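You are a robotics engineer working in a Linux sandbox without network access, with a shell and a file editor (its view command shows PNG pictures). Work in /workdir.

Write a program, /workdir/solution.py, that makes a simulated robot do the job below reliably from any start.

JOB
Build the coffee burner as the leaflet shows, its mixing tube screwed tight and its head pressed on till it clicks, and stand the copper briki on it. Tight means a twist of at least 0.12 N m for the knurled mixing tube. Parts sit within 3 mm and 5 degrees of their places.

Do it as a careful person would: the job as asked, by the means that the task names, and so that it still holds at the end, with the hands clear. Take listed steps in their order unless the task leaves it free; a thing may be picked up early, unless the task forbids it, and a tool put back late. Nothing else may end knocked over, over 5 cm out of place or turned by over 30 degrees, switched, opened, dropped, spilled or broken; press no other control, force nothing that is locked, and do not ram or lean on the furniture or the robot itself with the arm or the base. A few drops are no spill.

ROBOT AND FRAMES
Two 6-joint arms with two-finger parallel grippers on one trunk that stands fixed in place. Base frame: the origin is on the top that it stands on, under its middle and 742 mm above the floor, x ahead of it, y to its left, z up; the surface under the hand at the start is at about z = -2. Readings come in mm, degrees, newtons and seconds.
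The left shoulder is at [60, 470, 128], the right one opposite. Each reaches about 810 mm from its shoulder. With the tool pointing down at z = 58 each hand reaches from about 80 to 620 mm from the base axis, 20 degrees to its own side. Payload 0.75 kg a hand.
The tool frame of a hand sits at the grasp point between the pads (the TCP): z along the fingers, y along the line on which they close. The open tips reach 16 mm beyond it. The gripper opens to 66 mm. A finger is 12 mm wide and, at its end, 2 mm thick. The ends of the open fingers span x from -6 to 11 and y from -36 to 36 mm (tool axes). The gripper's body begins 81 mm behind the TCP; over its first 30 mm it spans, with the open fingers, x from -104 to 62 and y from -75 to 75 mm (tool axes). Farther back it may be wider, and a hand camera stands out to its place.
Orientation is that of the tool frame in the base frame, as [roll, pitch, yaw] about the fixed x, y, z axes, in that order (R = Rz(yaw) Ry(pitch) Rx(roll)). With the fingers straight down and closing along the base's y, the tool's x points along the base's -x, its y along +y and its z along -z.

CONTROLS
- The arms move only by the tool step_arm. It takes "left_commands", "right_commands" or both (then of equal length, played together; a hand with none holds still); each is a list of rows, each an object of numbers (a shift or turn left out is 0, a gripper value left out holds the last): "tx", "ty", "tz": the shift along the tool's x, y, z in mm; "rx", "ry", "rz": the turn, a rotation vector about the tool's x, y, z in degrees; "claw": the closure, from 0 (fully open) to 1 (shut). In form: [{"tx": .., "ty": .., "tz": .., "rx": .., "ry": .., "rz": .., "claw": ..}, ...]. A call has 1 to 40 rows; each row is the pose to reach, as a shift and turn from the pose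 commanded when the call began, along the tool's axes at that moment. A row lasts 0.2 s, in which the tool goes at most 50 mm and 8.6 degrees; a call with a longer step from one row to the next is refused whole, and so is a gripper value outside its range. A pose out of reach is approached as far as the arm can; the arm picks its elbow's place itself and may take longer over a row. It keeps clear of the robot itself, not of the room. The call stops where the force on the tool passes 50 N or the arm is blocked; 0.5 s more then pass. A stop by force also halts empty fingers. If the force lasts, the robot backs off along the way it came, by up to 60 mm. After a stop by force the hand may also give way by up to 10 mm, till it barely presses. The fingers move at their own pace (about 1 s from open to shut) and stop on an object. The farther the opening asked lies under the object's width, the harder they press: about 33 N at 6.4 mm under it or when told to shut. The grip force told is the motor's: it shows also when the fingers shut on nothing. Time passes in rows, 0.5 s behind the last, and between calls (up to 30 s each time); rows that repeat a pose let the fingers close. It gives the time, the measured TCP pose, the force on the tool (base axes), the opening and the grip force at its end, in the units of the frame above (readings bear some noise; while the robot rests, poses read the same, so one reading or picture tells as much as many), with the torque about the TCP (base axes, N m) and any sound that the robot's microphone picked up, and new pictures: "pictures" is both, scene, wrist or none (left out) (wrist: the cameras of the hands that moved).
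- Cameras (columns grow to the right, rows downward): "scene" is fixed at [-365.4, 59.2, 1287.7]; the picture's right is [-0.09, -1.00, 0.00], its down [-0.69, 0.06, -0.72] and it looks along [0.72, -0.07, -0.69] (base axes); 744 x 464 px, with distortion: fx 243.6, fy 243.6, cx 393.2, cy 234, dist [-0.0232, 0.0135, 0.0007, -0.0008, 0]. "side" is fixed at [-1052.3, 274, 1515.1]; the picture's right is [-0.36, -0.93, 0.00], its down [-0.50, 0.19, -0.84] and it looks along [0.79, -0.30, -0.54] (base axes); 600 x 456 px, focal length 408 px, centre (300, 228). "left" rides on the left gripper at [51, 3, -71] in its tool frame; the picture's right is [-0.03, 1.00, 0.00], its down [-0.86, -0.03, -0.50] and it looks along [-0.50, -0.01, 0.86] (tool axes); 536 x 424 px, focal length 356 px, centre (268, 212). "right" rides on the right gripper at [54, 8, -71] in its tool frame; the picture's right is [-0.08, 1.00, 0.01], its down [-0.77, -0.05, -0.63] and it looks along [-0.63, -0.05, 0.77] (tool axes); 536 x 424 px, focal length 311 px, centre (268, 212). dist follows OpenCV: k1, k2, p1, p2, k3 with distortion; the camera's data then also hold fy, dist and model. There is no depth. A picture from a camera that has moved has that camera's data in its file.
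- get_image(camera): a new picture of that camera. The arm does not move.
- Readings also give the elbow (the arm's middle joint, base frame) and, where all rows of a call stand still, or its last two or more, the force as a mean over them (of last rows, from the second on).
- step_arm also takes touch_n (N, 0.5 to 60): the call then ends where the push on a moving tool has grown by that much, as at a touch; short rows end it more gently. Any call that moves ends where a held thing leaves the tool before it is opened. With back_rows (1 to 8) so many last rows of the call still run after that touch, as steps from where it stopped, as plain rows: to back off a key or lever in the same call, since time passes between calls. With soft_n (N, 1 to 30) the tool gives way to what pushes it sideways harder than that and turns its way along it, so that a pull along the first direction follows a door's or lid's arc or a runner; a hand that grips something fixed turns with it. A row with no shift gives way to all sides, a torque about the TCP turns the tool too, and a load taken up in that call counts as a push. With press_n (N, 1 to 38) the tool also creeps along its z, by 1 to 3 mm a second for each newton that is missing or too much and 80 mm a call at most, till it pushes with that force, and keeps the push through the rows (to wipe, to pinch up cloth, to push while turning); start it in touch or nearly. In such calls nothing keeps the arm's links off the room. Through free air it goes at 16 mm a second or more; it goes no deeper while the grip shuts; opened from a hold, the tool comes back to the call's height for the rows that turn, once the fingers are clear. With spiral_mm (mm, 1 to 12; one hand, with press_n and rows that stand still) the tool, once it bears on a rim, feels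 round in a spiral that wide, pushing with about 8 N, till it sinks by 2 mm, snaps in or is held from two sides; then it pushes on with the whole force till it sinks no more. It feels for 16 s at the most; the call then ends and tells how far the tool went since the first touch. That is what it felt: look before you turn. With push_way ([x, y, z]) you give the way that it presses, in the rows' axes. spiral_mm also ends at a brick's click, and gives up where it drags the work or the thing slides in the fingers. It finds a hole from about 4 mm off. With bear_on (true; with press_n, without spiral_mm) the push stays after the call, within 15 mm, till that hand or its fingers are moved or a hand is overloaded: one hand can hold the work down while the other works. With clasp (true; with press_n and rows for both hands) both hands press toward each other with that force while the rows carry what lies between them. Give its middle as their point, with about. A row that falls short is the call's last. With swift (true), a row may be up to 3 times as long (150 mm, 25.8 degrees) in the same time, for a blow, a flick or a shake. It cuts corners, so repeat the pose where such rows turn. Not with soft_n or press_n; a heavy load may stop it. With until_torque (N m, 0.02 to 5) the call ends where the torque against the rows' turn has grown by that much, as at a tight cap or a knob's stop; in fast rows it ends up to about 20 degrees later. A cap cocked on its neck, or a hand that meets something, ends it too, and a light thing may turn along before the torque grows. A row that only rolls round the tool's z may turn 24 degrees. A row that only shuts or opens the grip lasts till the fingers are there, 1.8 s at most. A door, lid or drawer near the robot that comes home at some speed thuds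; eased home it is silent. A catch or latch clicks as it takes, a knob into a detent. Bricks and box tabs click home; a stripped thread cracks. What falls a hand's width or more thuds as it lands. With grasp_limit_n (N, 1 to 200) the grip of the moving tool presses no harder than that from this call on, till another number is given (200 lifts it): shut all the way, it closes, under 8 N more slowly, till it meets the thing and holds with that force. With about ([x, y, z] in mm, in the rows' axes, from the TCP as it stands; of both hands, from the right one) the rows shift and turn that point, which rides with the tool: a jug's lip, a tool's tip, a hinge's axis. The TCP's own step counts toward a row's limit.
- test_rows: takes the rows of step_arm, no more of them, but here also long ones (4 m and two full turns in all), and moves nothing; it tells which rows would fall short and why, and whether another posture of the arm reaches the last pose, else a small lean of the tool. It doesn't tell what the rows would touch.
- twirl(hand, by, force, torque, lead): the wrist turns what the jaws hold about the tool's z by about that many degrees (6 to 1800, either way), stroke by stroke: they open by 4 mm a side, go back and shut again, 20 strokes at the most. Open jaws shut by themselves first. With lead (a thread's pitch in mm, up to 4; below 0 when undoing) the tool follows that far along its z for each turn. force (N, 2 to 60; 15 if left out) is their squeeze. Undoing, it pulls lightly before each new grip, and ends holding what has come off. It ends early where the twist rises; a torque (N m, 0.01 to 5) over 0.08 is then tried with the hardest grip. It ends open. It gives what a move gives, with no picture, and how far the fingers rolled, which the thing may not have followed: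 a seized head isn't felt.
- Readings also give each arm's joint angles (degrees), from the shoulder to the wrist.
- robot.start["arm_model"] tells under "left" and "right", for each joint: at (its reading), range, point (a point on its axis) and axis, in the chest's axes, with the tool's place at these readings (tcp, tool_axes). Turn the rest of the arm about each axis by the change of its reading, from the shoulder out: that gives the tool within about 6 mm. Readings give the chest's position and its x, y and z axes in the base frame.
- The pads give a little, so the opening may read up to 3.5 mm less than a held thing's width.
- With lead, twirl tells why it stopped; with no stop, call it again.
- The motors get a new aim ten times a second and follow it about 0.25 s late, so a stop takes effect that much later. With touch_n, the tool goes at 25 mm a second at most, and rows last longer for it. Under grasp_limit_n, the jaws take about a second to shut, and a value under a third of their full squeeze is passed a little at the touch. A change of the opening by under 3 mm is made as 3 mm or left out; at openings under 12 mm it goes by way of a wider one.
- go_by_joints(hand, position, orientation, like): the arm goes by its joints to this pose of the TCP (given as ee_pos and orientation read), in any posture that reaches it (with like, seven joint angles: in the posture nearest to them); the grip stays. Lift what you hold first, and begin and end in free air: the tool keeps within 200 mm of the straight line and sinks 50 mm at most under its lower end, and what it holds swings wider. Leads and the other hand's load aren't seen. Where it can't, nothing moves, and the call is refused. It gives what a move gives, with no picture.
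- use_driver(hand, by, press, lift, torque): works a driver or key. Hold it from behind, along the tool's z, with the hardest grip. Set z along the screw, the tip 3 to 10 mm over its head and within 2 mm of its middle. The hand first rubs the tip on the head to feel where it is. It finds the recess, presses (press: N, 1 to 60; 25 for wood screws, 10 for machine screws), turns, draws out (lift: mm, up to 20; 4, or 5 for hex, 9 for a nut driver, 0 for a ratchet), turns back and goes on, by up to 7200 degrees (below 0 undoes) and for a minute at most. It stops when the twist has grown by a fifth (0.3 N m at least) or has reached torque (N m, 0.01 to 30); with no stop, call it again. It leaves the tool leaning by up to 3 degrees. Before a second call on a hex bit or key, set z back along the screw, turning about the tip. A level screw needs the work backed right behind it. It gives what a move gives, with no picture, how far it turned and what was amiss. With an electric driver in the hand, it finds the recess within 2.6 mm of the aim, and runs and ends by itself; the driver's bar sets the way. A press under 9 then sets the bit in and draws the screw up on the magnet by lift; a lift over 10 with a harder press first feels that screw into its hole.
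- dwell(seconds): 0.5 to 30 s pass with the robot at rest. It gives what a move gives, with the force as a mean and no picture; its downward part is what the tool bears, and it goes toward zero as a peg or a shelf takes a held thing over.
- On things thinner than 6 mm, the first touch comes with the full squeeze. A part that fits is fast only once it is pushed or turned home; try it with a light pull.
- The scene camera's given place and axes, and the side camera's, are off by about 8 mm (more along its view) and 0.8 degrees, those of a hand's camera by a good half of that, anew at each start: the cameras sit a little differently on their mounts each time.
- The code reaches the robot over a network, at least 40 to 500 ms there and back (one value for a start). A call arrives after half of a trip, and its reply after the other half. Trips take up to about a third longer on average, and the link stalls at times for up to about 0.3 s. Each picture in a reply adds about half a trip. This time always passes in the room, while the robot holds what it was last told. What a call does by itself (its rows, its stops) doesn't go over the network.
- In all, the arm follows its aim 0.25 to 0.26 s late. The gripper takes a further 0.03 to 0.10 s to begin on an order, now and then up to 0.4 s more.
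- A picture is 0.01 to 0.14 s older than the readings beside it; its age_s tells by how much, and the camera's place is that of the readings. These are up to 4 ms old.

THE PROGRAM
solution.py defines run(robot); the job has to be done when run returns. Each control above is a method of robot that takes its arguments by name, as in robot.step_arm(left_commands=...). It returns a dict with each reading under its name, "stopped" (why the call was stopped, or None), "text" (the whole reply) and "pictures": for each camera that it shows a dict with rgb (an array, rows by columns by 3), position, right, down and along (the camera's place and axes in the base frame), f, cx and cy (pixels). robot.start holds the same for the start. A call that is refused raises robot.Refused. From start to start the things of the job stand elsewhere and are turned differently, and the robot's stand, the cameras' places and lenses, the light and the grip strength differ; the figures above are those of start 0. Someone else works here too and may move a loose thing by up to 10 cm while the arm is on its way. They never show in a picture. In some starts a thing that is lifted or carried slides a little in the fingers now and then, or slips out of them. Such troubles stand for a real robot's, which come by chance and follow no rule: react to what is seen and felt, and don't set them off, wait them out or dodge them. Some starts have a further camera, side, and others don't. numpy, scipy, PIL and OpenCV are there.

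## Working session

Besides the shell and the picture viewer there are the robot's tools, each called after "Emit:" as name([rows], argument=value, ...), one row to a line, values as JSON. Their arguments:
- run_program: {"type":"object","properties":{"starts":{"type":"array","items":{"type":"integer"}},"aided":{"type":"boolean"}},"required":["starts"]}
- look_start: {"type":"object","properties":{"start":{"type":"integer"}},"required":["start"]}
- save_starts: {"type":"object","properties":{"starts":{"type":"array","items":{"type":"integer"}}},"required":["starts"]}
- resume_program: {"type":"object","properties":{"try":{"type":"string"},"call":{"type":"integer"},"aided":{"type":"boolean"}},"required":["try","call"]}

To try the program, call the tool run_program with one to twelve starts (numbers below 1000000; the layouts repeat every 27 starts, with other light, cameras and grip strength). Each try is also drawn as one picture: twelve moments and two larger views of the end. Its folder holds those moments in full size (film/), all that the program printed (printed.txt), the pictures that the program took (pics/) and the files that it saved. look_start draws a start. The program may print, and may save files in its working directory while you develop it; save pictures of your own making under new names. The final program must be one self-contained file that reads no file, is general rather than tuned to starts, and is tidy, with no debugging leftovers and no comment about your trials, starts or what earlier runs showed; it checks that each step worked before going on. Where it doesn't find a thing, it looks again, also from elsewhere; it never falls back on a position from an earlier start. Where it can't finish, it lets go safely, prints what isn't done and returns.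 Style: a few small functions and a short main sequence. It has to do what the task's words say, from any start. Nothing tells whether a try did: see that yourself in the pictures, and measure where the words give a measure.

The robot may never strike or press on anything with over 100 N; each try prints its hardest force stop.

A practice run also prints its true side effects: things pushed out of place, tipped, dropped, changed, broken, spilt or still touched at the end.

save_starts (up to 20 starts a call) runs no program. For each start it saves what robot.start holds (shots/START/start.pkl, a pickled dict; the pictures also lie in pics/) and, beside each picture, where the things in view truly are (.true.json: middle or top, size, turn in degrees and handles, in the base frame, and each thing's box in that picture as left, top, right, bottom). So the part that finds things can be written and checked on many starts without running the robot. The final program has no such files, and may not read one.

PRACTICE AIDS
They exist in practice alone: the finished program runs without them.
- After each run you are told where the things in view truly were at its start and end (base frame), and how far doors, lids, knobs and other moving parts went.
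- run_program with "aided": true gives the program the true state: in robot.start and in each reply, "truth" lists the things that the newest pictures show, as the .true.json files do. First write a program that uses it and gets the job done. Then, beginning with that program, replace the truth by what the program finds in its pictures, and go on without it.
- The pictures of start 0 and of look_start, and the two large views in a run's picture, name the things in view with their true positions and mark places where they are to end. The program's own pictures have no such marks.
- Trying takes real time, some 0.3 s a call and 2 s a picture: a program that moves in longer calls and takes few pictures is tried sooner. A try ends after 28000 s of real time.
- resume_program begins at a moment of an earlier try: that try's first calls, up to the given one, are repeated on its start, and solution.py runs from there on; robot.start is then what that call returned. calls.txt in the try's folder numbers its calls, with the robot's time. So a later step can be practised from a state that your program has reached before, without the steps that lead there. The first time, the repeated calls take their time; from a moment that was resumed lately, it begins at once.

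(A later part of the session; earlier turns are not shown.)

View /workdir/tmp/b.png

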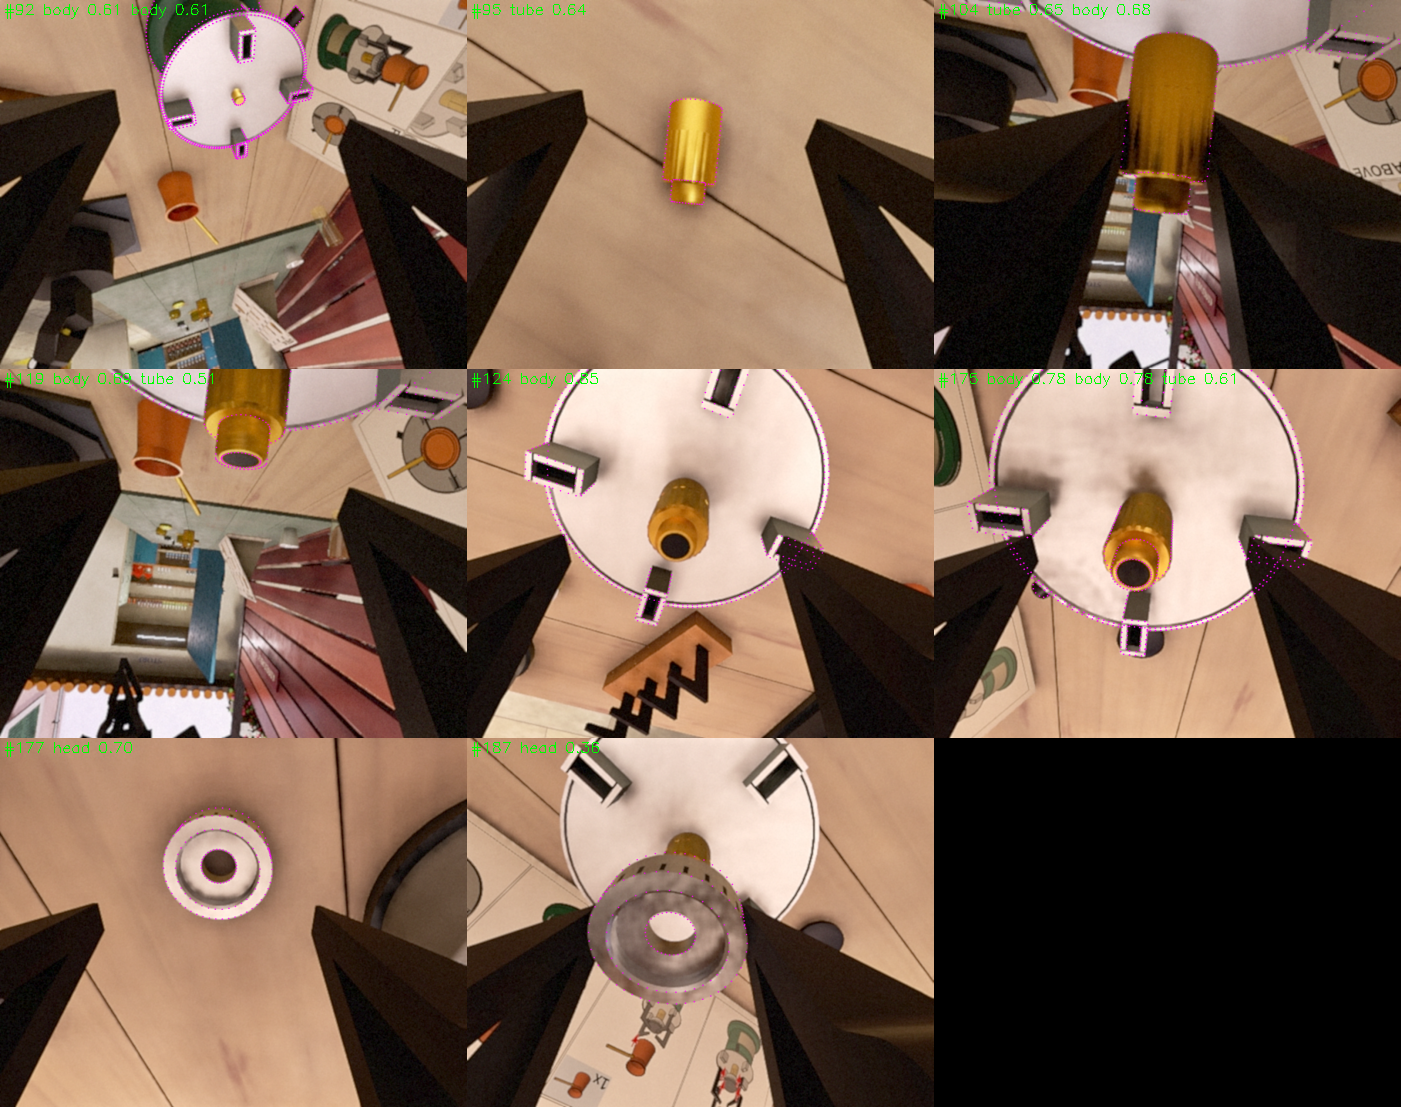

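View /workdir/tmp/a.png

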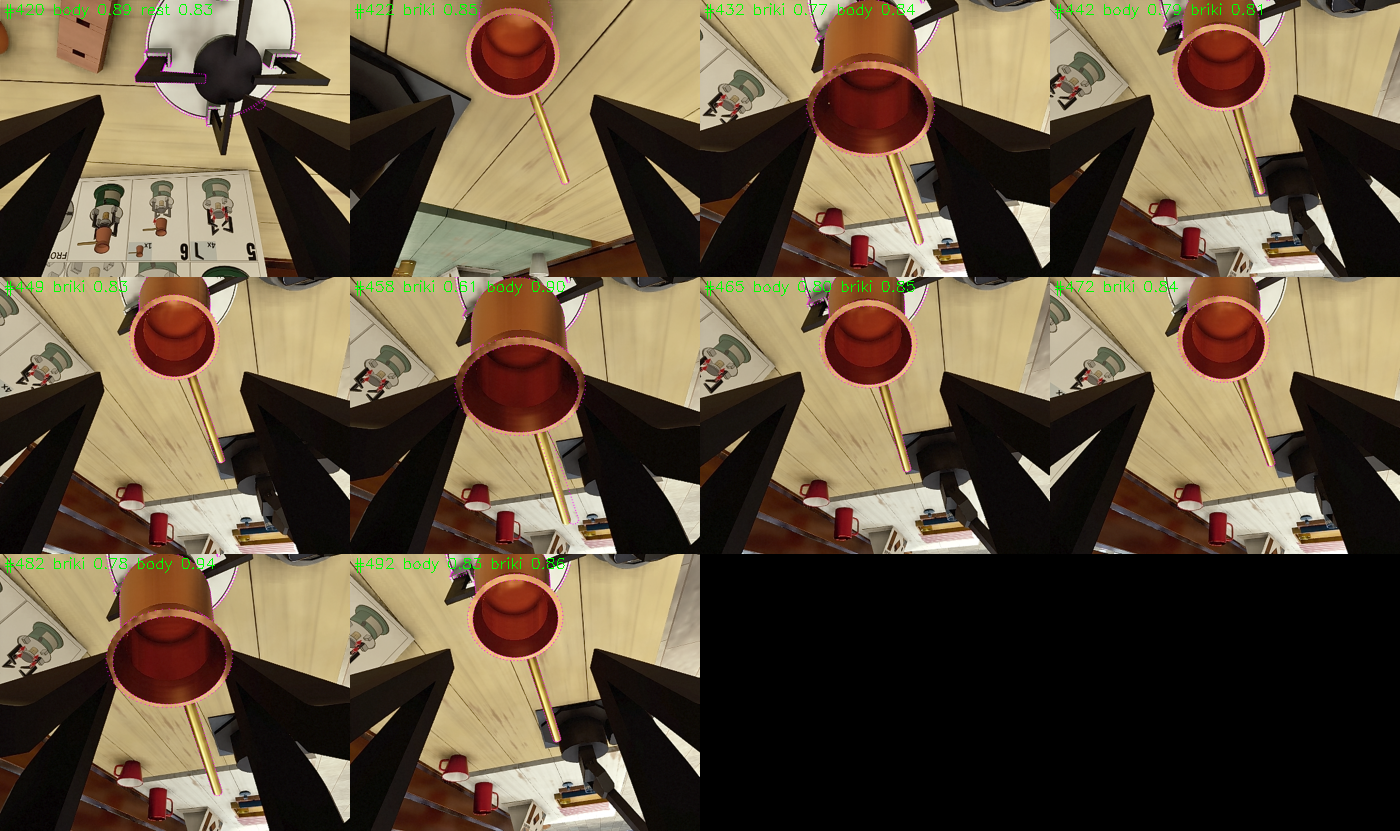

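```bash
cd /workdir && wc -l src/*.py && cat build.sh && cat src/a_geo.py src/b_shapes.py
```

```text
  127 src/a_geo.py
  111 src/b_shapes.py
  113 src/c_vis.py
  135 src/d_arm.py
  192 src/e_bench.py
   45 src/f_find.py
  114 src/g_plan.py
  182 src/h_skill.py
   32 src/i_main.py
  125 src/x_dev.py
   12 src/y_exp.py
 1188 total
#!/bin/bash
# build.sh dev | final
cd /workdir/src
if [ "$1" = final ]; then cat [a-w]_*.py | grep -v '# DEBUG' > ../solution.py
else cat [a-w]_*.py | sed 's/^def run(robot)/def job(robot)/' | cat - x_dev.py y_exp.py > ../solution.py; fi
cd ..; python -c "import solution"
"""Builds the coffee burner (tube, head, cap, four pot rests) and stands the briki on it.

Lengths are in mm and angles in radians. A pose is a 4 x 4 matrix in the base frame.
"""
from collections import namedtuple
from itertools import product

import cv2
import numpy as np
from numpy.linalg import inv, norm
from scipy.optimize import least_squares
from scipy.spatial import ConvexHull
from scipy.spatial.transform import Rotation


class Trouble(Exception):
    """A step did not work out."""


# ---------------------------------------------------------------- geometry

UP = np.array([0.0, 0.0, 1.0])


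def frame(shift=(0, 0, 0), turn=None):
    T = np.eye(4)
    T[:3, 3] = shift
    if turn is not None:
        T[:3, :3] = Rotation.from_rotvec(np.array(turn, float)).as_matrix()
    return T


def unframe(T):
    return np.r_[T[:3, 3], Rotation.from_matrix(T[:3, :3]).as_rotvec()]


def rot(axis, angle):
    i, j = {'x': (1, 2), 'y': (2, 0), 'z': (0, 1)}[axis]
    T = np.eye(4)
    T[i, i] = T[j, j] = np.cos(angle)
    T[j, i] = np.sin(angle)
    T[i, j] = -T[j, i]
    return T


def up(height):
    return frame(height * UP)


def turns(n):
    return [rot('z', 2 * np.pi * k / n) for k in range(n)]


def apply(T, points):
    return np.asarray(points, float) @ T[:3, :3].T + T[:3, 3]


def apart(A, B):
    return norm(A[:3, 3] - B[:3, 3])


def spread(pose, sigmas, axes=None):
    """Covariance of a pose that may shift along and turn about `axes` (by default those of the base)."""
    T = inv(pose) @ (frame(pose[:3, 3]) if axes is None else axes)
    R = T[:3, :3]
    A = np.block([[R, np.cross(T[:3, 3], R.T).T], [np.zeros((3, 3)), R]]) * sigmas
    return A @ A.T


# ---------------------------------------------------------------- kinematics

SIDE = {'left': -1.0, 'right': 1.0}
UPPER, FORE, TOOL, CRANK = 305.9, 300.0, 199.8, np.radians(11.22)
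LOWEST, HIGHEST = np.radians([[-170, -90, 32, -160, 14, -166], [170, 66, 168, 160, 121, 166]])


def shoulder(hand):
    return np.array([60.0, -470.0 * SIDE[hand], 128.0])


def upper_arm(hand, q):
    return frame(shoulder(hand)) @ rot('z', q[0]) @ rot('y', q[1] + CRANK)


def forward(hand, q):
    forearm = upper_arm(hand, q) @ up(UPPER) @ rot('y', q[2] - CRANK) @ up(FORE)
    return forearm @ rot('z', q[3]) @ rot('y', q[4]) @ rot('z', q[5]) @ up(TOOL)


def inverse(hand, T):
    w = T[:3, 3] - TOOL * T[:3, 2] - shoulder(hand)
    bend = np.arccos(min(1, (w @ w - UPPER ** 2 - FORE ** 2) / (2 * UPPER * FORE)))
    lean = np.arctan2(np.hypot(w[0], w[1]), w[2]) - np.arctan2(FORE * np.sin(bend), UPPER + FORE * np.cos(bend))
    waist = np.arctan2(w[1], w[0])
    M = (rot('z', waist) @ rot('y', lean + bend)).T @ T
    return np.array([waist, lean - CRANK, bend + CRANK, np.arctan2(M[1, 2], M[0, 2]),
                     np.arctan2(np.hypot(M[0, 2], M[1, 2]), M[2, 2]), np.arctan2(M[2, 1], -M[2, 0])])


def jacobian(hand, q, point):
    """How a point that rides with the tool shifts and turns per radian of each joint."""
    back = inv(forward(hand, q)) @ frame(point)
    return np.array([unframe(frame(-point) @ forward(hand, q + e) @ back) for e in 1e-5 * np.eye(6)]).T / 1e-5


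def read_pose(reply, hand):
    turn = Rotation.from_euler('xyz', reply[hand + '_orientation'], degrees=True)
    return frame(reply[hand + '_ee_pos'], turn.as_rotvec())


def read_joints(reply, hand):
    """The joint readings, which come rounded, sharpened with the pose reading."""
    s = SIDE[hand]
    q = np.radians(np.delete(reply[hand + '_joint angles'], 2) * [s, 1, 1, s, 1, s])
    T, F = read_pose(reply, hand), forward(hand, q)
    noise = np.repeat([0.2, 1e-3], 3)
    miss = np.r_[T[:3, 3] - F[:3, 3], unframe(T @ inv(F))[3:]] / noise
    J = jacobian(hand, q, T[:3, 3]) / noise[:, None]
    return q + np.linalg.solve(J.T @ J + np.eye(6) / 5e-4 ** 2, J.T @ miss)


def overhead(hand, swing, reach, height):
    """Joints for a hand that points down, swung toward the middle by so many degrees."""
    T = frame(shoulder(hand) * (1, 1, 0)) @ rot('z', np.radians(swing) * SIDE[hand]) @ frame((reach, 0, height))
    return inverse(hand, T @ rot('y', np.pi + 0.15))


# ---------------------------------------------------------------- shapes

def lathe(*rings, sides=36):
    a = np.arange(sides) * 2 * np.pi / sides
    return np.vstack([np.c_[r * np.cos(a), r * np.sin(a), np.full(sides, z)] for r, z in rings])


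def box(xs, ys, zs):
    return np.array(list(product(xs, ys, zs)), float)


class Shape:
    """A union of convex pieces, with points along the edges that a camera can see.

    `rims` are the edges of hollows. `shade` tells whether the faces look darker (-1) or lighter (1) than
    what is behind them, or either (0); the first `bright` pieces have light tops.
    """

    def __init__(self, pieces, rims=(), bright=0, shade=-1, step=2.0, size=1.0):
        self.pieces = [size * p for p in pieces]
        self.corners = np.vstack(self.pieces)
        self.low, self.high = self.corners.min(0), self.corners.max(0)
        hulls = [ConvexHull(p) for p in self.pieces]
        self.planes = [np.unique(h.equations.round(5), axis=0) for h in hulls]
        lines = [(size * a, size * b, UP, UP, -1, 1, -1) for rim in rims for a, b in zip(rim, np.roll(rim, -1, 0))]
        for k, h in enumerate(hulls):
            for i, j in zip(np.repeat(np.arange(h.nsimplex), 3), h.neighbors.ravel()):
                n1, n2 = h.equations[i, :3], h.equations[j, :3]
                a, b = h.points[np.intersect1d(h.simplices[i], h.simplices[j])]
                if n1 @ n2 < 0.9999 and np.cross(n1, n2) @ (b - a) > 0:
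                    lines.append((a, b, n1, n2, *(1 if k < bright and n[2] > 0.9 else shade for n in (n1, n2)), k))
        rows = []
        for a, b, *faces in lines:
            n = max(1, round(norm(b - a) / step))
            rows += [np.hstack([a + (b - a) * (i + 0.5) / n, (b - a) / norm(b - a), *faces]) for i in range(n)]
        rows = np.array(rows)
        piece = rows[:, 14:]
        seam = (self.gaps(rows[:, :3]) < 0.02) & (piece != np.arange(len(pieces))) & (piece >= 0)
        crease = self.gaps(rows[:, :3] + 0.1 * (rows[:, 6:9] + rows[:, 9:12])) < 0
        rows = rows[~seam.any(1) | crease.any(1)]
        self.points, self.along, self.n1, self.n2, self.shades, self.piece = np.split(rows, [3, 6, 9, 12, 14], axis=1)

    def gaps(self, points):
        """About how far each point lies outside each piece."""
        return np.array([(points @ p[:, :3].T + p[:, 3]).max(1) for p in self.planes]).T

    def hides(self, eye, points, grow=-0.05):
        hidden = np.zeros(len(points), bool)
        for p in self.planes:
            slope = (points - eye) @ p[:, :3].T + 1e-9
            t = (grow - p[:, :3] @ eye - p[:, 3]) / slope
            hidden |= np.where(slope < 0, t, 0).max(1) < np.minimum(np.where(slope > 0, t, 1).min(1), 1)
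        return hidden

    def edges(self, eye):
        """The edge points seen from `eye`, their directions and the sign of the step in brightness there."""
        view = eye - self.points
        a, b = (view * self.n1).sum(1) > 0, (view * self.n2).sum(1) > 0
        step = np.sign(a * self.shades[:, 0] - b * self.shades[:, 1])
        i = np.flatnonzero((a != b) | (step != 0))
        i = i[~self.hides(eye, self.points[i]) | (self.piece[i, 0] < 0)]
        return self.points[i], self.along[i], step[i]


def make_shapes(size):
    """The kit at a given scale. Each part has its origin under its foot."""
    socket = box((39.6, 60.4), (-5.45, 5.45), (91.4, 112))
    slot = np.array([(42, -3, 112), (58, -3, 112), (58, 3, 112), (42, 3, 112)])
    knob = apply(rot('z', -np.pi / 4) @ up(81.5) @ rot('y', np.pi / 2), lathe((5, 44), (5, 74), sides=12))
    body = [lathe((62.7, 88.6), (62.7, 93.4), sides=72), *[apply(t, socket) for t in turns(4)], knob,
            lathe((60, 0), (60, 4)), lathe((45, 3), (45, 88.6)), lathe((4.75, 91.4), (4.75, 101.3), sides=16)]
    arm = np.vstack([box([-7], (-2, 2), (58.3, 68.6)), box([-36], (-2, 2), (63.4, 68.6))])
    handle = apply(frame((24.2, 0, 49.8)) @ rot('y', 1.174), lathe((3.5, 0), (3.5, 90), sides=12))
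    kit = {
        'body': dict(pieces=body, rims=[lathe((60.9, 93.4), sides=72)] + [apply(t, slot) for t in turns(4)],
                     bright=5, step=3),
        'tube': dict(pieces=[lathe((11, 0), (11, 31.1)), lathe((7, 31.1), (7, 40))], rims=[lathe((5.4, 40))], shade=0),
        'head': dict(pieces=[lathe((21.2, 0), (21.2, 15), sides=48)], rims=[lathe((16.5, 15)), lathe((7.2, 9.1))],
                     bright=1),
        'cap': dict(pieces=[lathe((21.8, 8), (21.8, 12.7), sides=64), lathe((15, 0), (15.5, 8))]),
        'rest': dict(pieces=[box((-7, 7), (-2, 2), (0, 68.6)), arm], step=1.5),
        'briki': dict(pieces=[lathe((22.5, 48.8), (27, 62.5)), lathe((27.4, 0), (28.6, 1.8), (22.5, 48.8)), handle],
                      rims=[lathe((24.2, 62.5))], bright=1, shade=0, step=2.5),
        'rack': dict(pieces=[box((-26, 26), (-70, 70), (0, 21))], step=3)}
    return {kind: Shape(**drawing, size=size) for kind, drawing in kit.items()}


def fingers(opening, length=54):
    tip, root = box((-1.6, 8.2), (0.05, 1.6), [15.5]), box((-21.2, 18.9), (5.46, 25.6), [-38.3])
    finger = np.vstack([tip, tip + (root - tip) * length / 54]) + (0, opening / 2, 0)
    return [finger, finger * (1, -1, 1)]


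def hand_balls(opening):
    """Balls (x, y, z, radius) that fill the gripper, in the tool frame."""
    t = np.linspace(0, 1, 10)[:, None] ** 1.5
    balls = [(1 - t) * [x0, s * (opening / 2 + 1.5), 14, 2] + t * [x1, s * (opening / 2 + 19), -55, 13]
             for x0, x1 in ((0, -20), (7, 18)) for s in (1, -1)]
    return np.vstack(balls + [(0, y, -95, 23) for y in (-56, -28, 0, 28, 56)]
                     + [(52, 0, -85, 20), (-92, 0, -127, 36), (-45, 0, -135, 25), (0, 0, -140, 38), (0, 0, -170, 38)])


OPEN = 66.0
OPEN_FINGERS = Shape(fingers(OPEN), step=1)
MAST = Shape([lathe((56, -10), (52, 45)), box((-35, 35), (-35, 35), (45, 60)), lathe((35, 60), (35, 98)),
              np.vstack([lathe((21, 98)), lathe((21, 650)) - (150, 0, 0)])], step=50)
PEDESTAL = Shape([lathe((100, -140), (100, -100), (72, -60), (72, 30)), box((-200, 105), (-105, 105), (-150, -125))],
                 step=50)
LEAFLET = Shape([np.vstack([box((0, 205), (-225, 225), [0]), box([102], (-225, 225), [282])])], shade=0, step=8)
```

```bash
cd /workdir && cat src/c_vis.py src/d_arm.py
```

```text
# ---------------------------------------------------------------- fitting shapes to pictures

NUDGES = [frame(e[:3], e[3:]) for e in 1e-4 * np.eye(6)]


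def sample(image, pixels, mode=cv2.INTER_LINEAR):
    pixels = np.asarray(pixels, np.float32)
    values = cv2.remap(image, pixels.reshape(len(pixels), -1, 2), None, mode)
    return values.reshape(pixels.shape[:-1] + image.shape[2:])


class Picture:
    """A picture from a hand's camera, and where its fingers leave it `free`."""

    def __init__(self, arm, data):
        self.arm, self.joints, self.opening = arm, arm.joints, arm.opening
        self.rgb = np.ascontiguousarray(data['rgb'])
        self.f = data['f']
        self.centre = np.array([data['cx'], data['cy']]) - 0.5
        self.tone = cv2.GaussianBlur(np.sqrt(self.rgb.astype(np.float32) + 60) * 26, (0, 0), 0.7)
        self.free = np.ones(self.rgb.shape[:2], np.uint8)
        gx, gy = cv2.Sobel(self.tone, -1, 1, 0), cv2.Sobel(self.tone, -1, 0, 1)
        way = np.arctan2(2 * (gx * gy).sum(2), (gx * gx - gy * gy).sum(2)) / 2
        plain = cv2.Canny(gx.astype(np.int16), gy.astype(np.int16), 28, 50, L2gradient=True) == 0
        masks = [plain | (np.abs(np.sin(way - k * np.pi / 12)) > 0.3) for k in range(12)]
        self.to_edge = np.array([cv2.distanceTransform(m.astype(np.uint8), cv2.DIST_L2, 3) for m in masks], np.float16)

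    @property
    def pose(self):
        return forward(self.arm.hand, self.joints + self.arm.offset) @ self.arm.eye

    def project(self, points):
        return points[..., :2] / np.maximum(points[..., 2:], 1.0) * self.f + self.centre

    def mask_fingers(self):
        for finger in fingers(self.opening, 80):
            corners = self.project(apply(inv(self.arm.eye), finger)).astype(np.int32)
            cv2.fillConvexPoly(self.free, cv2.convexHull(corners), 0)
        self.free = cv2.erode(self.free, np.ones((9, 9)), borderValue=0)


def outline(shape, pic, T, others=()):
    """Visible edge pixels of a shape at pose T (camera frame): normals, motion with the shape, brightness step."""
    points, along, step = shape.edges(inv(T)[:3, 3])
    seen = apply(T, points)
    pixels = pic.project(seen)
    tangent = pic.project(apply(T, points + 0.1 * along)) - pixels
    length = norm(tangent, axis=1)
    keep = (seen[:, 2] > 30) & (length * seen[:, 2] > 0.025 * pic.f) & (sample(pic.free, pixels, cv2.INTER_NEAREST) > 0)
    for other, pose in others:
        keep &= ~other.hides(inv(pose)[:3, 3], apply(inv(pose), seen), 1.0)
    normal = (tangent[:, ::-1] * [1, -1])[keep] / length[keep, None]
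    flow = np.stack([(pic.project(apply(T @ nudge, points)) - pixels)[keep] / 1e-4 for nudge in NUDGES], -1)
    return pixels[keep], normal, flow, step[keep]


def edges_across(pic, pixels, normal, step, reach):
    """Offsets, credit (0 to 1) and contrast of the picture's edges along the normals of an outline."""
    s = np.arange(-reach - 1, reach + 1.1, 0.5)
    line = pixels[:, None] + s[:, None] * normal[:, None]
    tone = sum(sample(pic.tone, line + k * (normal[:, ::-1] * [1, -1])[:, None]) for k in (-1, 0, 1)) / 3
    rise = (tone[:, 3:] - tone[:, :-3]) / 1.5
    contrast = norm(rise * (rise * step[:, None, None] >= 0), axis=2)
    a, b, c = contrast[:, :-2], contrast[:, 1:-1], contrast[:, 2:]
    peak = (b > a) & (b >= c)
    offset = s[2:-3] + 0.25 + 0.25 * (c - a) / np.maximum(2 * b - a - c, 1e-6) * peak
    return offset, peak * b ** 3 / (b ** 3 + 9.0 ** 3), b


def snap(shape, pic, T, guess, cov, others):
    """Pulls an outline onto the nearest edges. Gives the pose, its information and the share of it that matched."""
    for blur in (2.5, 1.5, 1.0, 0.7):
        pixels, normal, flow, step = outline(shape, pic, T, others)
        if len(pixels) < 12:
            return T, np.zeros((6, 6)), 0.0
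        J = np.einsum('ni,nij->nj', normal, flow)
        offset, credit, contrast = edges_across(pic, pixels, normal, step, np.ceil(3 * blur))
        pull, change = inv(cov) @ unframe(inv(guess) @ T), np.zeros(6)
        for _ in range(4):
            near = credit * np.exp(-0.5 * ((offset - (J @ change)[:, None]) / blur) ** 2)
            aim = (near * contrast * offset).sum(1) / ((near * contrast).sum(1) + 1e-9)
            weighted = J.T * near.max(1) / (2 * blur) ** 2
            change = np.linalg.solve(weighted @ J + inv(cov), weighted @ aim - pull)
        T = T @ frame(change[:3], change[3:])
    return T, weighted @ J, near.max(1).mean()


def fit(shape, pic, guess, cov, others=()):
    """Searches round a guessed pose (camera frame) for the best match of a shape. Gives what `snap` gives."""
    pixels, normal, flow, _ = outline(shape, pic, guess, others)
    if len(pixels) < 12:
        return guess, np.zeros((6, 6)), 0.0
    rng, root = np.random.default_rng(0), np.linalg.cholesky(cov)
    some = rng.permutation(len(pixels))[:120]
    way = np.round(np.arctan2(normal[some, 1], normal[some, 0]) * 12 / np.pi).astype(int) % 12
    flow = (flow[some] @ root).reshape(-1, 6)
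    _, gain, axes = np.linalg.svd(flow / np.sqrt(len(some)), full_matrices=False)
    trials = 1.3 * rng.normal(size=(3000, 6))
    for blur in (5.0, 3.0, 1.5):
        moved = np.round(pixels[some] + (trials @ flow.T).reshape(len(trials), -1, 2)).astype(int)
        moved = moved.clip(0, np.array(pic.free.shape[::-1]) - 1)
        miss = pic.to_edge[way, moved[..., 1], moved[..., 0]].astype(np.float32) / blur
        best = trials[np.argsort(0.002 * (trials ** 2).sum(1) - (1 / (1 + miss ** 2)).mean(1))[:60]]
        jitter = (rng.normal(size=(1500, 6)) * 0.6 * blur / np.maximum(gain, blur)) @ axes
        trials = np.vstack([best, best.repeat(25, 0) + jitter])
    starts = [np.zeros(6)]
    for trial in best:
        if len(starts) < 5 and all(norm(gain * (axes @ (trial - s))) > 3 for s in starts):
            starts.append(trial)
    fits = [snap(shape, pic, guess @ frame(*np.split(root @ s, 2)), guess, cov, others) for s in starts]
    return max(fits, key=lambda f: f[2])


# ---------------------------------------------------------------- moving an arm

FRICTION = np.radians([0.27, 0.55, 0.45, 0.12, 0.12, 0.3])  # how far a moving joint trails its aim
STICTION = np.radians([0.3, 0.6, 0.5, 0.25, 0.25, 0.4])  # how far a resting joint may stay off its aim
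STIFFNESS = np.array([230, 230, 220, 100, 100, 45]) * 1e3  # N mm per radian
SCATTER = np.radians([0.1, 0.15, 0.15, 0.14, 0.14, 0.15])  # how exactly a joint comes to rest


class Arm:
    """One arm. `joints` and `aim` are in the robot's own reckoning; `q` and `pose` are corrected by `offset`."""

    def __init__(self, robot, hand):
        self.robot, self.hand = robot, hand
        self.offset, self.bias = np.zeros(6), np.zeros(6)
        self.held = self.hold = None
        self.clicked = False
        self.read(robot.start)
        self.aim, self.aim_known = self.joints, False
        camera = robot.start['pictures'][hand]
        axes = Rotation.from_matrix(np.array([camera['right'], camera['down'], camera['along']]).T)
        self.eye = inv(self.pose) @ frame(camera['position'], axes.as_rotvec())

    @property
    def q(self):
        return self.joints + self.offset

    @property
    def pose(self):
        return forward(self.hand, self.q)

    def read(self, reply):
        self.joints, self.opening = read_joints(reply, self.hand), reply[self.hand + '_gripper_width']
        self.clicked |= any(sound in reply.get('heard', '') for sound in ('snap', 'click'))
        if self.held:
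            self.held.pose = self.pose @ self.hold
        return reply

    def sag(self, q):
        upper, fore = np.sin(q[1] + CRANK), np.sin(q[1] + q[2])
        return self.bias + np.radians([0, 0.6 * upper + 0.5 * fore, 0.6 * fore, 0, 0, 0])

    def rows(self, aims, claw=None, **options):
        """One step_arm call through the given joint aims."""
        start, rows = inv(forward(self.hand, self.aim)), []
        for aim in aims:
            step = unframe(start @ forward(self.hand, aim)) * np.repeat([1, 180 / np.pi], 3)
            rows.append(dict(zip(('tx', 'ty', 'tz', 'rx', 'ry', 'rz'), step.tolist())))
            if claw is not None:
                rows[-1]['claw'] = float(np.clip(claw, 0, 1))
        reply = self.read(self.robot.step_arm(**{self.hand + '_commands': rows}, **options))
        self.aim = aims[-1]
        if reply['stopped'] or 'short by' in reply['text']:
            self.lose_aim()
            raise Trouble(f"the {self.hand} arm stopped short ({reply['stopped'] or 'out of reach'})")
        return reply

    def lose_aim(self):
        self.aim, self.aim_known = self.joints - self.sag(self.q), False

    def regain_aim(self):
        """Rows count from the commanded pose. In free air, this sets that pose anew."""
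        T = up(10) @ forward(self.hand, self.joints - self.sag(self.q))
        angles = Rotation.from_matrix(T[:3, :3]).as_euler('xyz', degrees=True)
        self.read(self.robot.go_by_joints(hand=self.hand, position=T[:3, 3].tolist(), orientation=angles.tolist()))
        self.aim, self.aim_known, self.bias = inverse(self.hand, T), True, np.zeros(6)

    def move(self, *path, **options):
        """Goes through the joint positions of `path`, allowing for sag and friction."""
        aims = [q - self.offset - self.sag(q) + FRICTION * (1000 * (q - before)).clip(-1, 1)
                for before, q in zip((self.q, *path), path)]
        steps = []
        for a, b in zip([self.aim] + aims, aims):
            poses = [forward(self.hand, q) for q in np.linspace(a, b, 9)]
            hops = np.array([unframe(inv(p) @ n) for p, n in zip(poses, poses[1:])]) * 8
            count = int(max(norm(hops[:, :3], axis=1).max() / 30, norm(hops[:, 3:], axis=1).max() / 0.13)) + 1
            steps += list(np.linspace(a, b, count + 1)[1:])
        while len(steps) > 20:
            self.rows(steps[:20])
            steps = steps[20:]
        reply = self.rows(steps + steps[-1:], **options)
        lag = self.joints - self.aim - self.sag(self.q)
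        self.bias = self.bias + lag - lag.clip(-STICTION, STICTION)
        return reply

    def slide(self, goal, **options):
        """Goes straight to a tool pose."""
        step = unframe(inv(self.pose) @ goal)
        shares = np.linspace(0, 1, 2 + int(norm(step[:3]) / 6))[1:]
        return self.move(*[inverse(self.hand, self.pose @ frame(s * step[:3], s * step[3:])) for s in shares], **options)

    def settle(self, goal, tip, across, height=1.5):
        """Nudges as few joints as it can till the point `tip` (tool frame) is within these bounds of its goal."""
        want = inverse(self.hand, goal)
        J = jacobian(self.hand, want, apply(goal, tip)) / np.array([[across, across, height, 0.025, 0.025, 0.02]]).T
        for _ in range(16):
            miss = J @ (want - self.q)
            if np.abs(miss).max() < 1:
                return True
            steps = [np.linalg.pinv(J * use) @ miss * use for use in product((0, 1), repeat=6) if any(use)]
            self.move(self.q + min(steps, key=lambda s: norm(miss - J @ s) ** 2 + norm(J * SCATTER * (s != 0)) ** 2 / 3))
        return False

    def sink(self, depth):
        """Lowers the hand by the shoulder alone, so that the other joints stay where they have settled."""
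        lever = norm((self.pose[:3, 3] - shoulder(self.hand))[:2])
        aim = self.joints - self.sag(self.q) + (0, depth / lever + FRICTION[1], 0, 0, 0, 0)
        return self.rows([*np.linspace(self.aim, aim, 4)[1:], aim])

    def wiggle(self, tip, middle, radius):
        """Circles the point `tip` round `middle` by the wrist."""
        turn = np.linalg.pinv(jacobian(self.hand, self.q, tip)[:2] * (0, 0, 0, 1, 1, 0))
        aim = np.r_[self.aim[:3], (self.joints - self.sag(self.q))[3:]] + turn @ (middle - tip)[:2]
        return self.rows([aim + radius * turn @ (np.cos(a), np.sin(a)) for a in 1.4 * np.arange(9)] + [aim] * 2)

    def press(self, force):
        """Bears down on what the hand touches with so many newtons; 0 takes all load off."""
        self.bias = np.zeros(6)
        aim = self.joints - self.sag(self.q) - force * jacobian(self.hand, self.q, self.pose[:3, 3])[2] / STIFFNESS
        return self.rows([*np.linspace(self.aim, aim, 4)[1:], aim])

    def roll(self, angle):
        """Turns the last joint alone. Gives the torque on it."""
        aim = self.aim + (0, 0, 0, 0, 0, angle)
        return self.rows([*np.linspace(self.aim, aim, 2 + int(abs(angle) / 0.14))[1:], aim])[self.hand + '_ft_torque'][2]

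    def set_opening(self, opening, **options):
        return self.rows([self.aim] * 3, claw=1 - opening / OPEN, **options)

    def picture(self, reply=None):
        reply = reply or self.robot.get_image(camera=self.hand)
        pic = Picture(self, reply['pictures'][self.hand])
        pic.mask_fingers()
        return pic
```

```bash
cd /workdir && cat src/e_bench.py src/f_find.py
```

```text
# ---------------------------------------------------------------- the bench and what is on it

class Thing:
    def __init__(self, kind, shape, pose=None):
        self.kind, self.shape, self.pose = kind, shape, pose
        self.seat = None  # its pose in the body's frame, once it is on the burner
        self.lost = False


def strain(q):
    """How awkward a posture is; infinite beyond the joints' ranges."""
    room = np.minimum(q - LOWEST, HIGHEST - q)
    return np.exp(-room / 0.2).sum() + 0.2 * abs(q[3]) + 0.05 * abs(q[5]) if room.min() > 0 else np.inf


class Bench:
    """The two arms, and where the things are as far as is known."""

    def __init__(self, robot):
        self.arms = [Arm(robot, hand) for hand in SIDE]
        self.size, self.table, self.shapes = 1.0, -5.0, make_shapes(1.0)
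        kinds = ['body', 'tube', 'head', 'cap', 'briki', 'rack'] + ['rest'] * 4
        self.kit = [Thing(kind, self.shapes[kind]) for kind in kinds]
        self.body, self.tube, self.head, self.cap, self.briki, self.rack, *self.rests = self.kit
        self.mast, self.leaflet = Thing('mast', MAST, np.eye(4)), Thing('leaflet', LEAFLET)
        self.rng = np.random.default_rng(0)

    def others(self, *things):
        return [t for t in self.kit + [self.mast, self.leaflet] if t.pose is not None and t not in things]

    def set_pose(self, thing, pose):
        thing.pose = pose
        for arm in self.arms:
            if arm.held is thing:
                arm.hold = inv(arm.pose) @ pose
        for part in self.kit:
            if part.seat is not None:
                part.pose = self.body.pose @ part.seat

    def match(self, pic, thing, guess, cov):
        """Fits a thing to a picture. Gives its pose, the information on that pose and a score."""
        back = inv(pic.pose)
        others = [(t.shape, back @ t.pose) for t in self.others(thing)]
        T, info, score = fit(thing.shape, pic, back @ guess, cov, others)
        return pic.pose @ T, info, score

    def clearance(self, arm, q, opening=None, ignore=()):
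        """The gap that the arm at joints q, with what it holds, leaves to everything else."""
        T, upper = forward(arm.hand, q), upper_arm(arm.hand, q)
        balls = hand_balls(arm.opening if opening is None else opening)
        if arm.held and arm.held not in ignore:
            corners = apply(arm.hold, arm.held.shape.corners)
            balls = np.vstack([balls, np.c_[corners, np.zeros(len(corners))][::1 + len(corners) // 40]])
        hand = np.c_[apply(T, balls[:, :3]), balls[:, 3]]
        forearm = np.linspace(np.r_[apply(T, -TOOL * UP), 40], np.r_[apply(upper, UPPER * UP), 35], 8)
        along = apply(inv(upper), hand[:, :3])
        gap = min(40, (norm(along - along.clip(0, UPPER * UP), axis=1) - hand[:, 3]).min() - 55,
                  (PEDESTAL.gaps(hand[:, :3] - shoulder(arm.hand))[:, 0] - hand[:, 3]).min())
        balls = np.vstack([hand, forearm])
        gap = min(gap, (balls[:, 2] - balls[:, 3])[balls[:, 3] > 10].min() - self.table)
        for thing in self.others(arm.held, *ignore):
            points = apply(inv(thing.pose), balls[:, :3])
            near = np.maximum(thing.shape.low - points, points - thing.shape.high).max(1) - balls[:, 3] < gap
            if near.any():
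                gap = min(gap, (thing.shape.gaps(points[near]).min(1) - balls[near, 3]).min())
        return gap

    def route(self, arm, goal):
        """Joint positions that lead to the goal through free air, grown from both ends; or None."""
        ends = [(forward(arm.hand, q), self.clearance(arm, q) - 2) for q in (arm.q, goal)]

        def free(a, b, margin):
            for q in self.rng.permutation(np.linspace(a, b, 3 + int(norm((b - a) * (35, 35, 30, 15, 15, 10))))):
                T = forward(arm.hand, q)
                if T[2, 3] < min(110, *[end[2, 3] - 3 + 0.2 * apart(T, end) for end, _ in ends]) \
                        or self.clearance(arm, q) < min(margin, *[gap + 0.2 * apart(T, end) for end, gap in ends]):
                    return False
            return True

        if free(arm.q, goal, 25):
            return [goal]
        trees = [[arm.q]], [[goal]]
        for n, margin in enumerate(np.linspace(25, 8, 240)):
            tree, other = trees[n % 2], trees[1 - n % 2]
            branch = tree[self.rng.integers(len(tree))]
            T = forward(arm.hand, branch[-1])
            shift = self.rng.normal((0, 0, 55), 25) + (shoulder(arm.hand) - T[:3, 3]) * self.rng.uniform(0, 0.15)
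            q = inverse(arm.hand, frame(shift) @ T).clip(LOWEST, HIGHEST)
            if free(branch[-1], q, margin):
                tree.append(branch + [q])
                for rest in other[:1] + other[1:][-3:]:
                    if free(q, rest[-1], margin):
                        path = tree[-1] + rest[::-1]
                        return path[-2::-1] if n % 2 else path[1:]
        return None

    def travel(self, arm, goal):
        """Takes an arm to these joints, after the other one has made room."""
        for other in self.arms:
            if other is not arm and abs(other.q[0]) > 0.2:
                self.drive(other, overhead(other.hand, 0, 170, 320))
        self.drive(arm, goal)

    def drive(self, arm, goal):
        if not arm.aim_known:
            arm.regain_aim()
        path = self.route(arm, goal)
        if path is None:
            raise Trouble(f'the {arm.hand} arm has no free way')
        arm.move(*path)

    def viewpoints(self, arm, point, distances, lean, count):
        """Random free postures that show a point in the part of the picture which the fingers leave free."""
        found = []
        for _ in range(40 * count):
            T = frame(point, self.rng.normal(0, (lean, lean, 0))) @ rot('z', self.rng.uniform(0, 2 * np.pi))
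            centre = arm.eye[:3, 3] + self.rng.uniform(*distances) * np.array([-0.34, 0, 0.94])
            q = inverse(arm.hand, T @ rot('y', np.pi + 0.2) @ frame(-centre))
            if len(found) < count and strain(q) < 1.2 and self.clearance(arm, q) > 32:
                found.append(q)
        return found


# ---------------------------------------------------------------- calibration

def calibrate_eye(arm, pics):
    """Finds the camera's place on the hand from the outline of the open fingers."""
    fits = []
    for pic in pics:
        pic.free[:] = 1
        fits.append(fit(OPEN_FINGERS, pic, inv(arm.eye), np.diag([5, 4, 5, 0.006, 0.006, 0.006]) ** 2))
    best = sorted(fits, key=lambda f: -f[2])[:3]
    arm.eye = inv(frame(*np.split(np.median([unframe(arm.eye @ f[0]) for f in best], 0), 2))) @ arm.eye
    for pic in pics:
        pic.mask_fingers()


def body_views(bench, arm):
    """Pictures of the body from postures that differ as much as can be, each with the body's pose in it."""
    postures = bench.viewpoints(arm, apply(bench.body.pose, 85 * UP), (165, 250), 0.35, 50)
    views, taken, guess = [], [arm.q], bench.body.pose
    while postures and len(views) < 4 and len(taken) < 7:
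        postures.sort(key=lambda q: min(norm((q - t) * (1, 2, 2, 1, 1, 0.6)) for t in taken))
        taken.append(postures.pop())
        bench.travel(arm, taken[-1])
        pic = arm.picture()
        pose, _, _ = bench.match(pic, bench.body, guess, spread(guess, (22, 22, 12, 0.06, 0.06, 0.08), guess @ up(95)))
        pose, info, score = bench.match(pic, bench.body, pose, spread(pose, (4, 4, 6, 0.04, 0.04, 0.08), pose @ up(95)))
        if score > 0.52:
            views.append((pic, inv(pic.pose) @ pose, info))
    return views


def solve_offsets(bench, views):
    """The joint offsets, camera twists, kit size and body pose that explain the views, and each view's misfit."""
    start = bench.body.pose
    sigmas = np.r_[([0.02, 0.015, 0.02, 0.06, 0.04, 0.04] + [0.003] * 3) * 2, 50, 50, 4, 0.2, 0.05]
    floor = spread(np.eye(4), (0.25, 0.25, 0.25, 0.0015, 0.0015, 0.0015), up(95))
    weights = [inv(np.linalg.cholesky(inv(info) + floor)) for _, _, info in views]

    def body(x):
        return frame(x[18:21]) @ start @ rot('z', x[21])

    def misfits(x):
        rows = []
        for (pic, T, _), weight in zip(views, weights):
            own = x[9 * bench.arms.index(pic.arm):]
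            camera = forward(pic.arm.hand, pic.joints + own[:6]) @ frame(turn=own[6:9]) @ pic.arm.eye
            rows.append(weight @ unframe(inv(camera @ frame(T[:3, 3] * x[22]) @ T) @ body(x)))
        return np.array(rows)

    x = least_squares(lambda x: np.r_[misfits(x).ravel(), x / sigmas], np.zeros(23), x_scale=sigmas, method='lm').x
    return x[:18].reshape(2, 9), 1 + x[22], body(x), norm(misfits(x), axis=1)


def calibrate(bench):
    """Brings both arms and the kit's size into one frame, with the burner's body as the target."""
    views = [view for arm in bench.arms[::-1] * 2 for view in body_views(bench, arm)]
    while all(sum(view[0].arm is arm for view in views) >= 6 for arm in bench.arms):
        offsets, size, pose, misfit = solve_offsets(bench, views)
        print('cal', np.degrees(offsets).round(1).tolist(), round(size, 3), pose[:3, 3].round(1), misfit.round(1))  # DEBUG
        if misfit.max() < 7:
            for arm, x in zip(bench.arms, offsets):
                arm.offset, arm.eye = x[:6], frame(turn=x[6:]) @ arm.eye
            bench.size, bench.table, bench.body.pose, bench.shapes = size, pose[2, 3], pose, make_shapes(size)
            for thing in bench.kit:
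                thing.shape = bench.shapes[thing.kind]
            return
        views.pop(misfit.argmax())
    raise Trouble('the views of the body do not agree')


# ---------------------------------------------------------------- finding things

GOOD = dict(body=0.5, tube=0.42, head=0.42, cap=0.55, rest=0.42, briki=0.5, rack=0.45)
LOOKOUTS = [(10, 160, 320), (45, 160, 320), (80, 160, 320), (112, 160, 320),
            (106, 270, 290), (82, 340, 280), (62, 340, 280), (40, 270, 300)]


def survey(bench, arm):
    """Pictures of the arm's half of the table, from high above it."""
    pics = []
    for lookout in LOOKOUTS:
        bench.travel(arm, overhead(arm.hand, *lookout))
        pics.append(arm.picture())
    return pics


def look(bench, pic, thing, sigmas, axes=None):
    """Updates a thing's pose from a picture, which has to show it about where it is thought to be."""
    pose, _, score = bench.match(pic, thing, thing.pose, spread(thing.pose, sigmas, axes))
    print(f'   #{pic.n} look', thing.kind, round(score, 2), pose[:3, 3] - thing.pose[:3, 3], np.degrees(unframe(pose @ inv(thing.pose))[3:]))  # DEBUG
    if score < GOOD[thing.kind]:
        thing.lost = True
        raise Trouble(f'the {thing.kind} is not seen where it should be')
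    bench.set_pose(thing, pose)


def look_at_body(bench, pic, turn=0.04):
    look(bench, pic, bench.body, (4, 4, 1, 0.003, 0.003, turn), bench.body.pose @ up(100))


def find_lost(bench):
    if any(thing.lost for thing in bench.kit):
        locate(bench, [pic for arm in bench.arms if not arm.held for pic in survey(bench, arm)])


def get_bearings(bench):
    pics = []
    for arm in bench.arms:
        pics += survey(bench, arm)
        calibrate_eye(arm, pics[-len(LOOKOUTS):])
    from_truth(bench)
    calibrate(bench)
    from_truth(bench, ('tube', 'head', 'cap', 'briki', 'rack', 'leaflet'))
```

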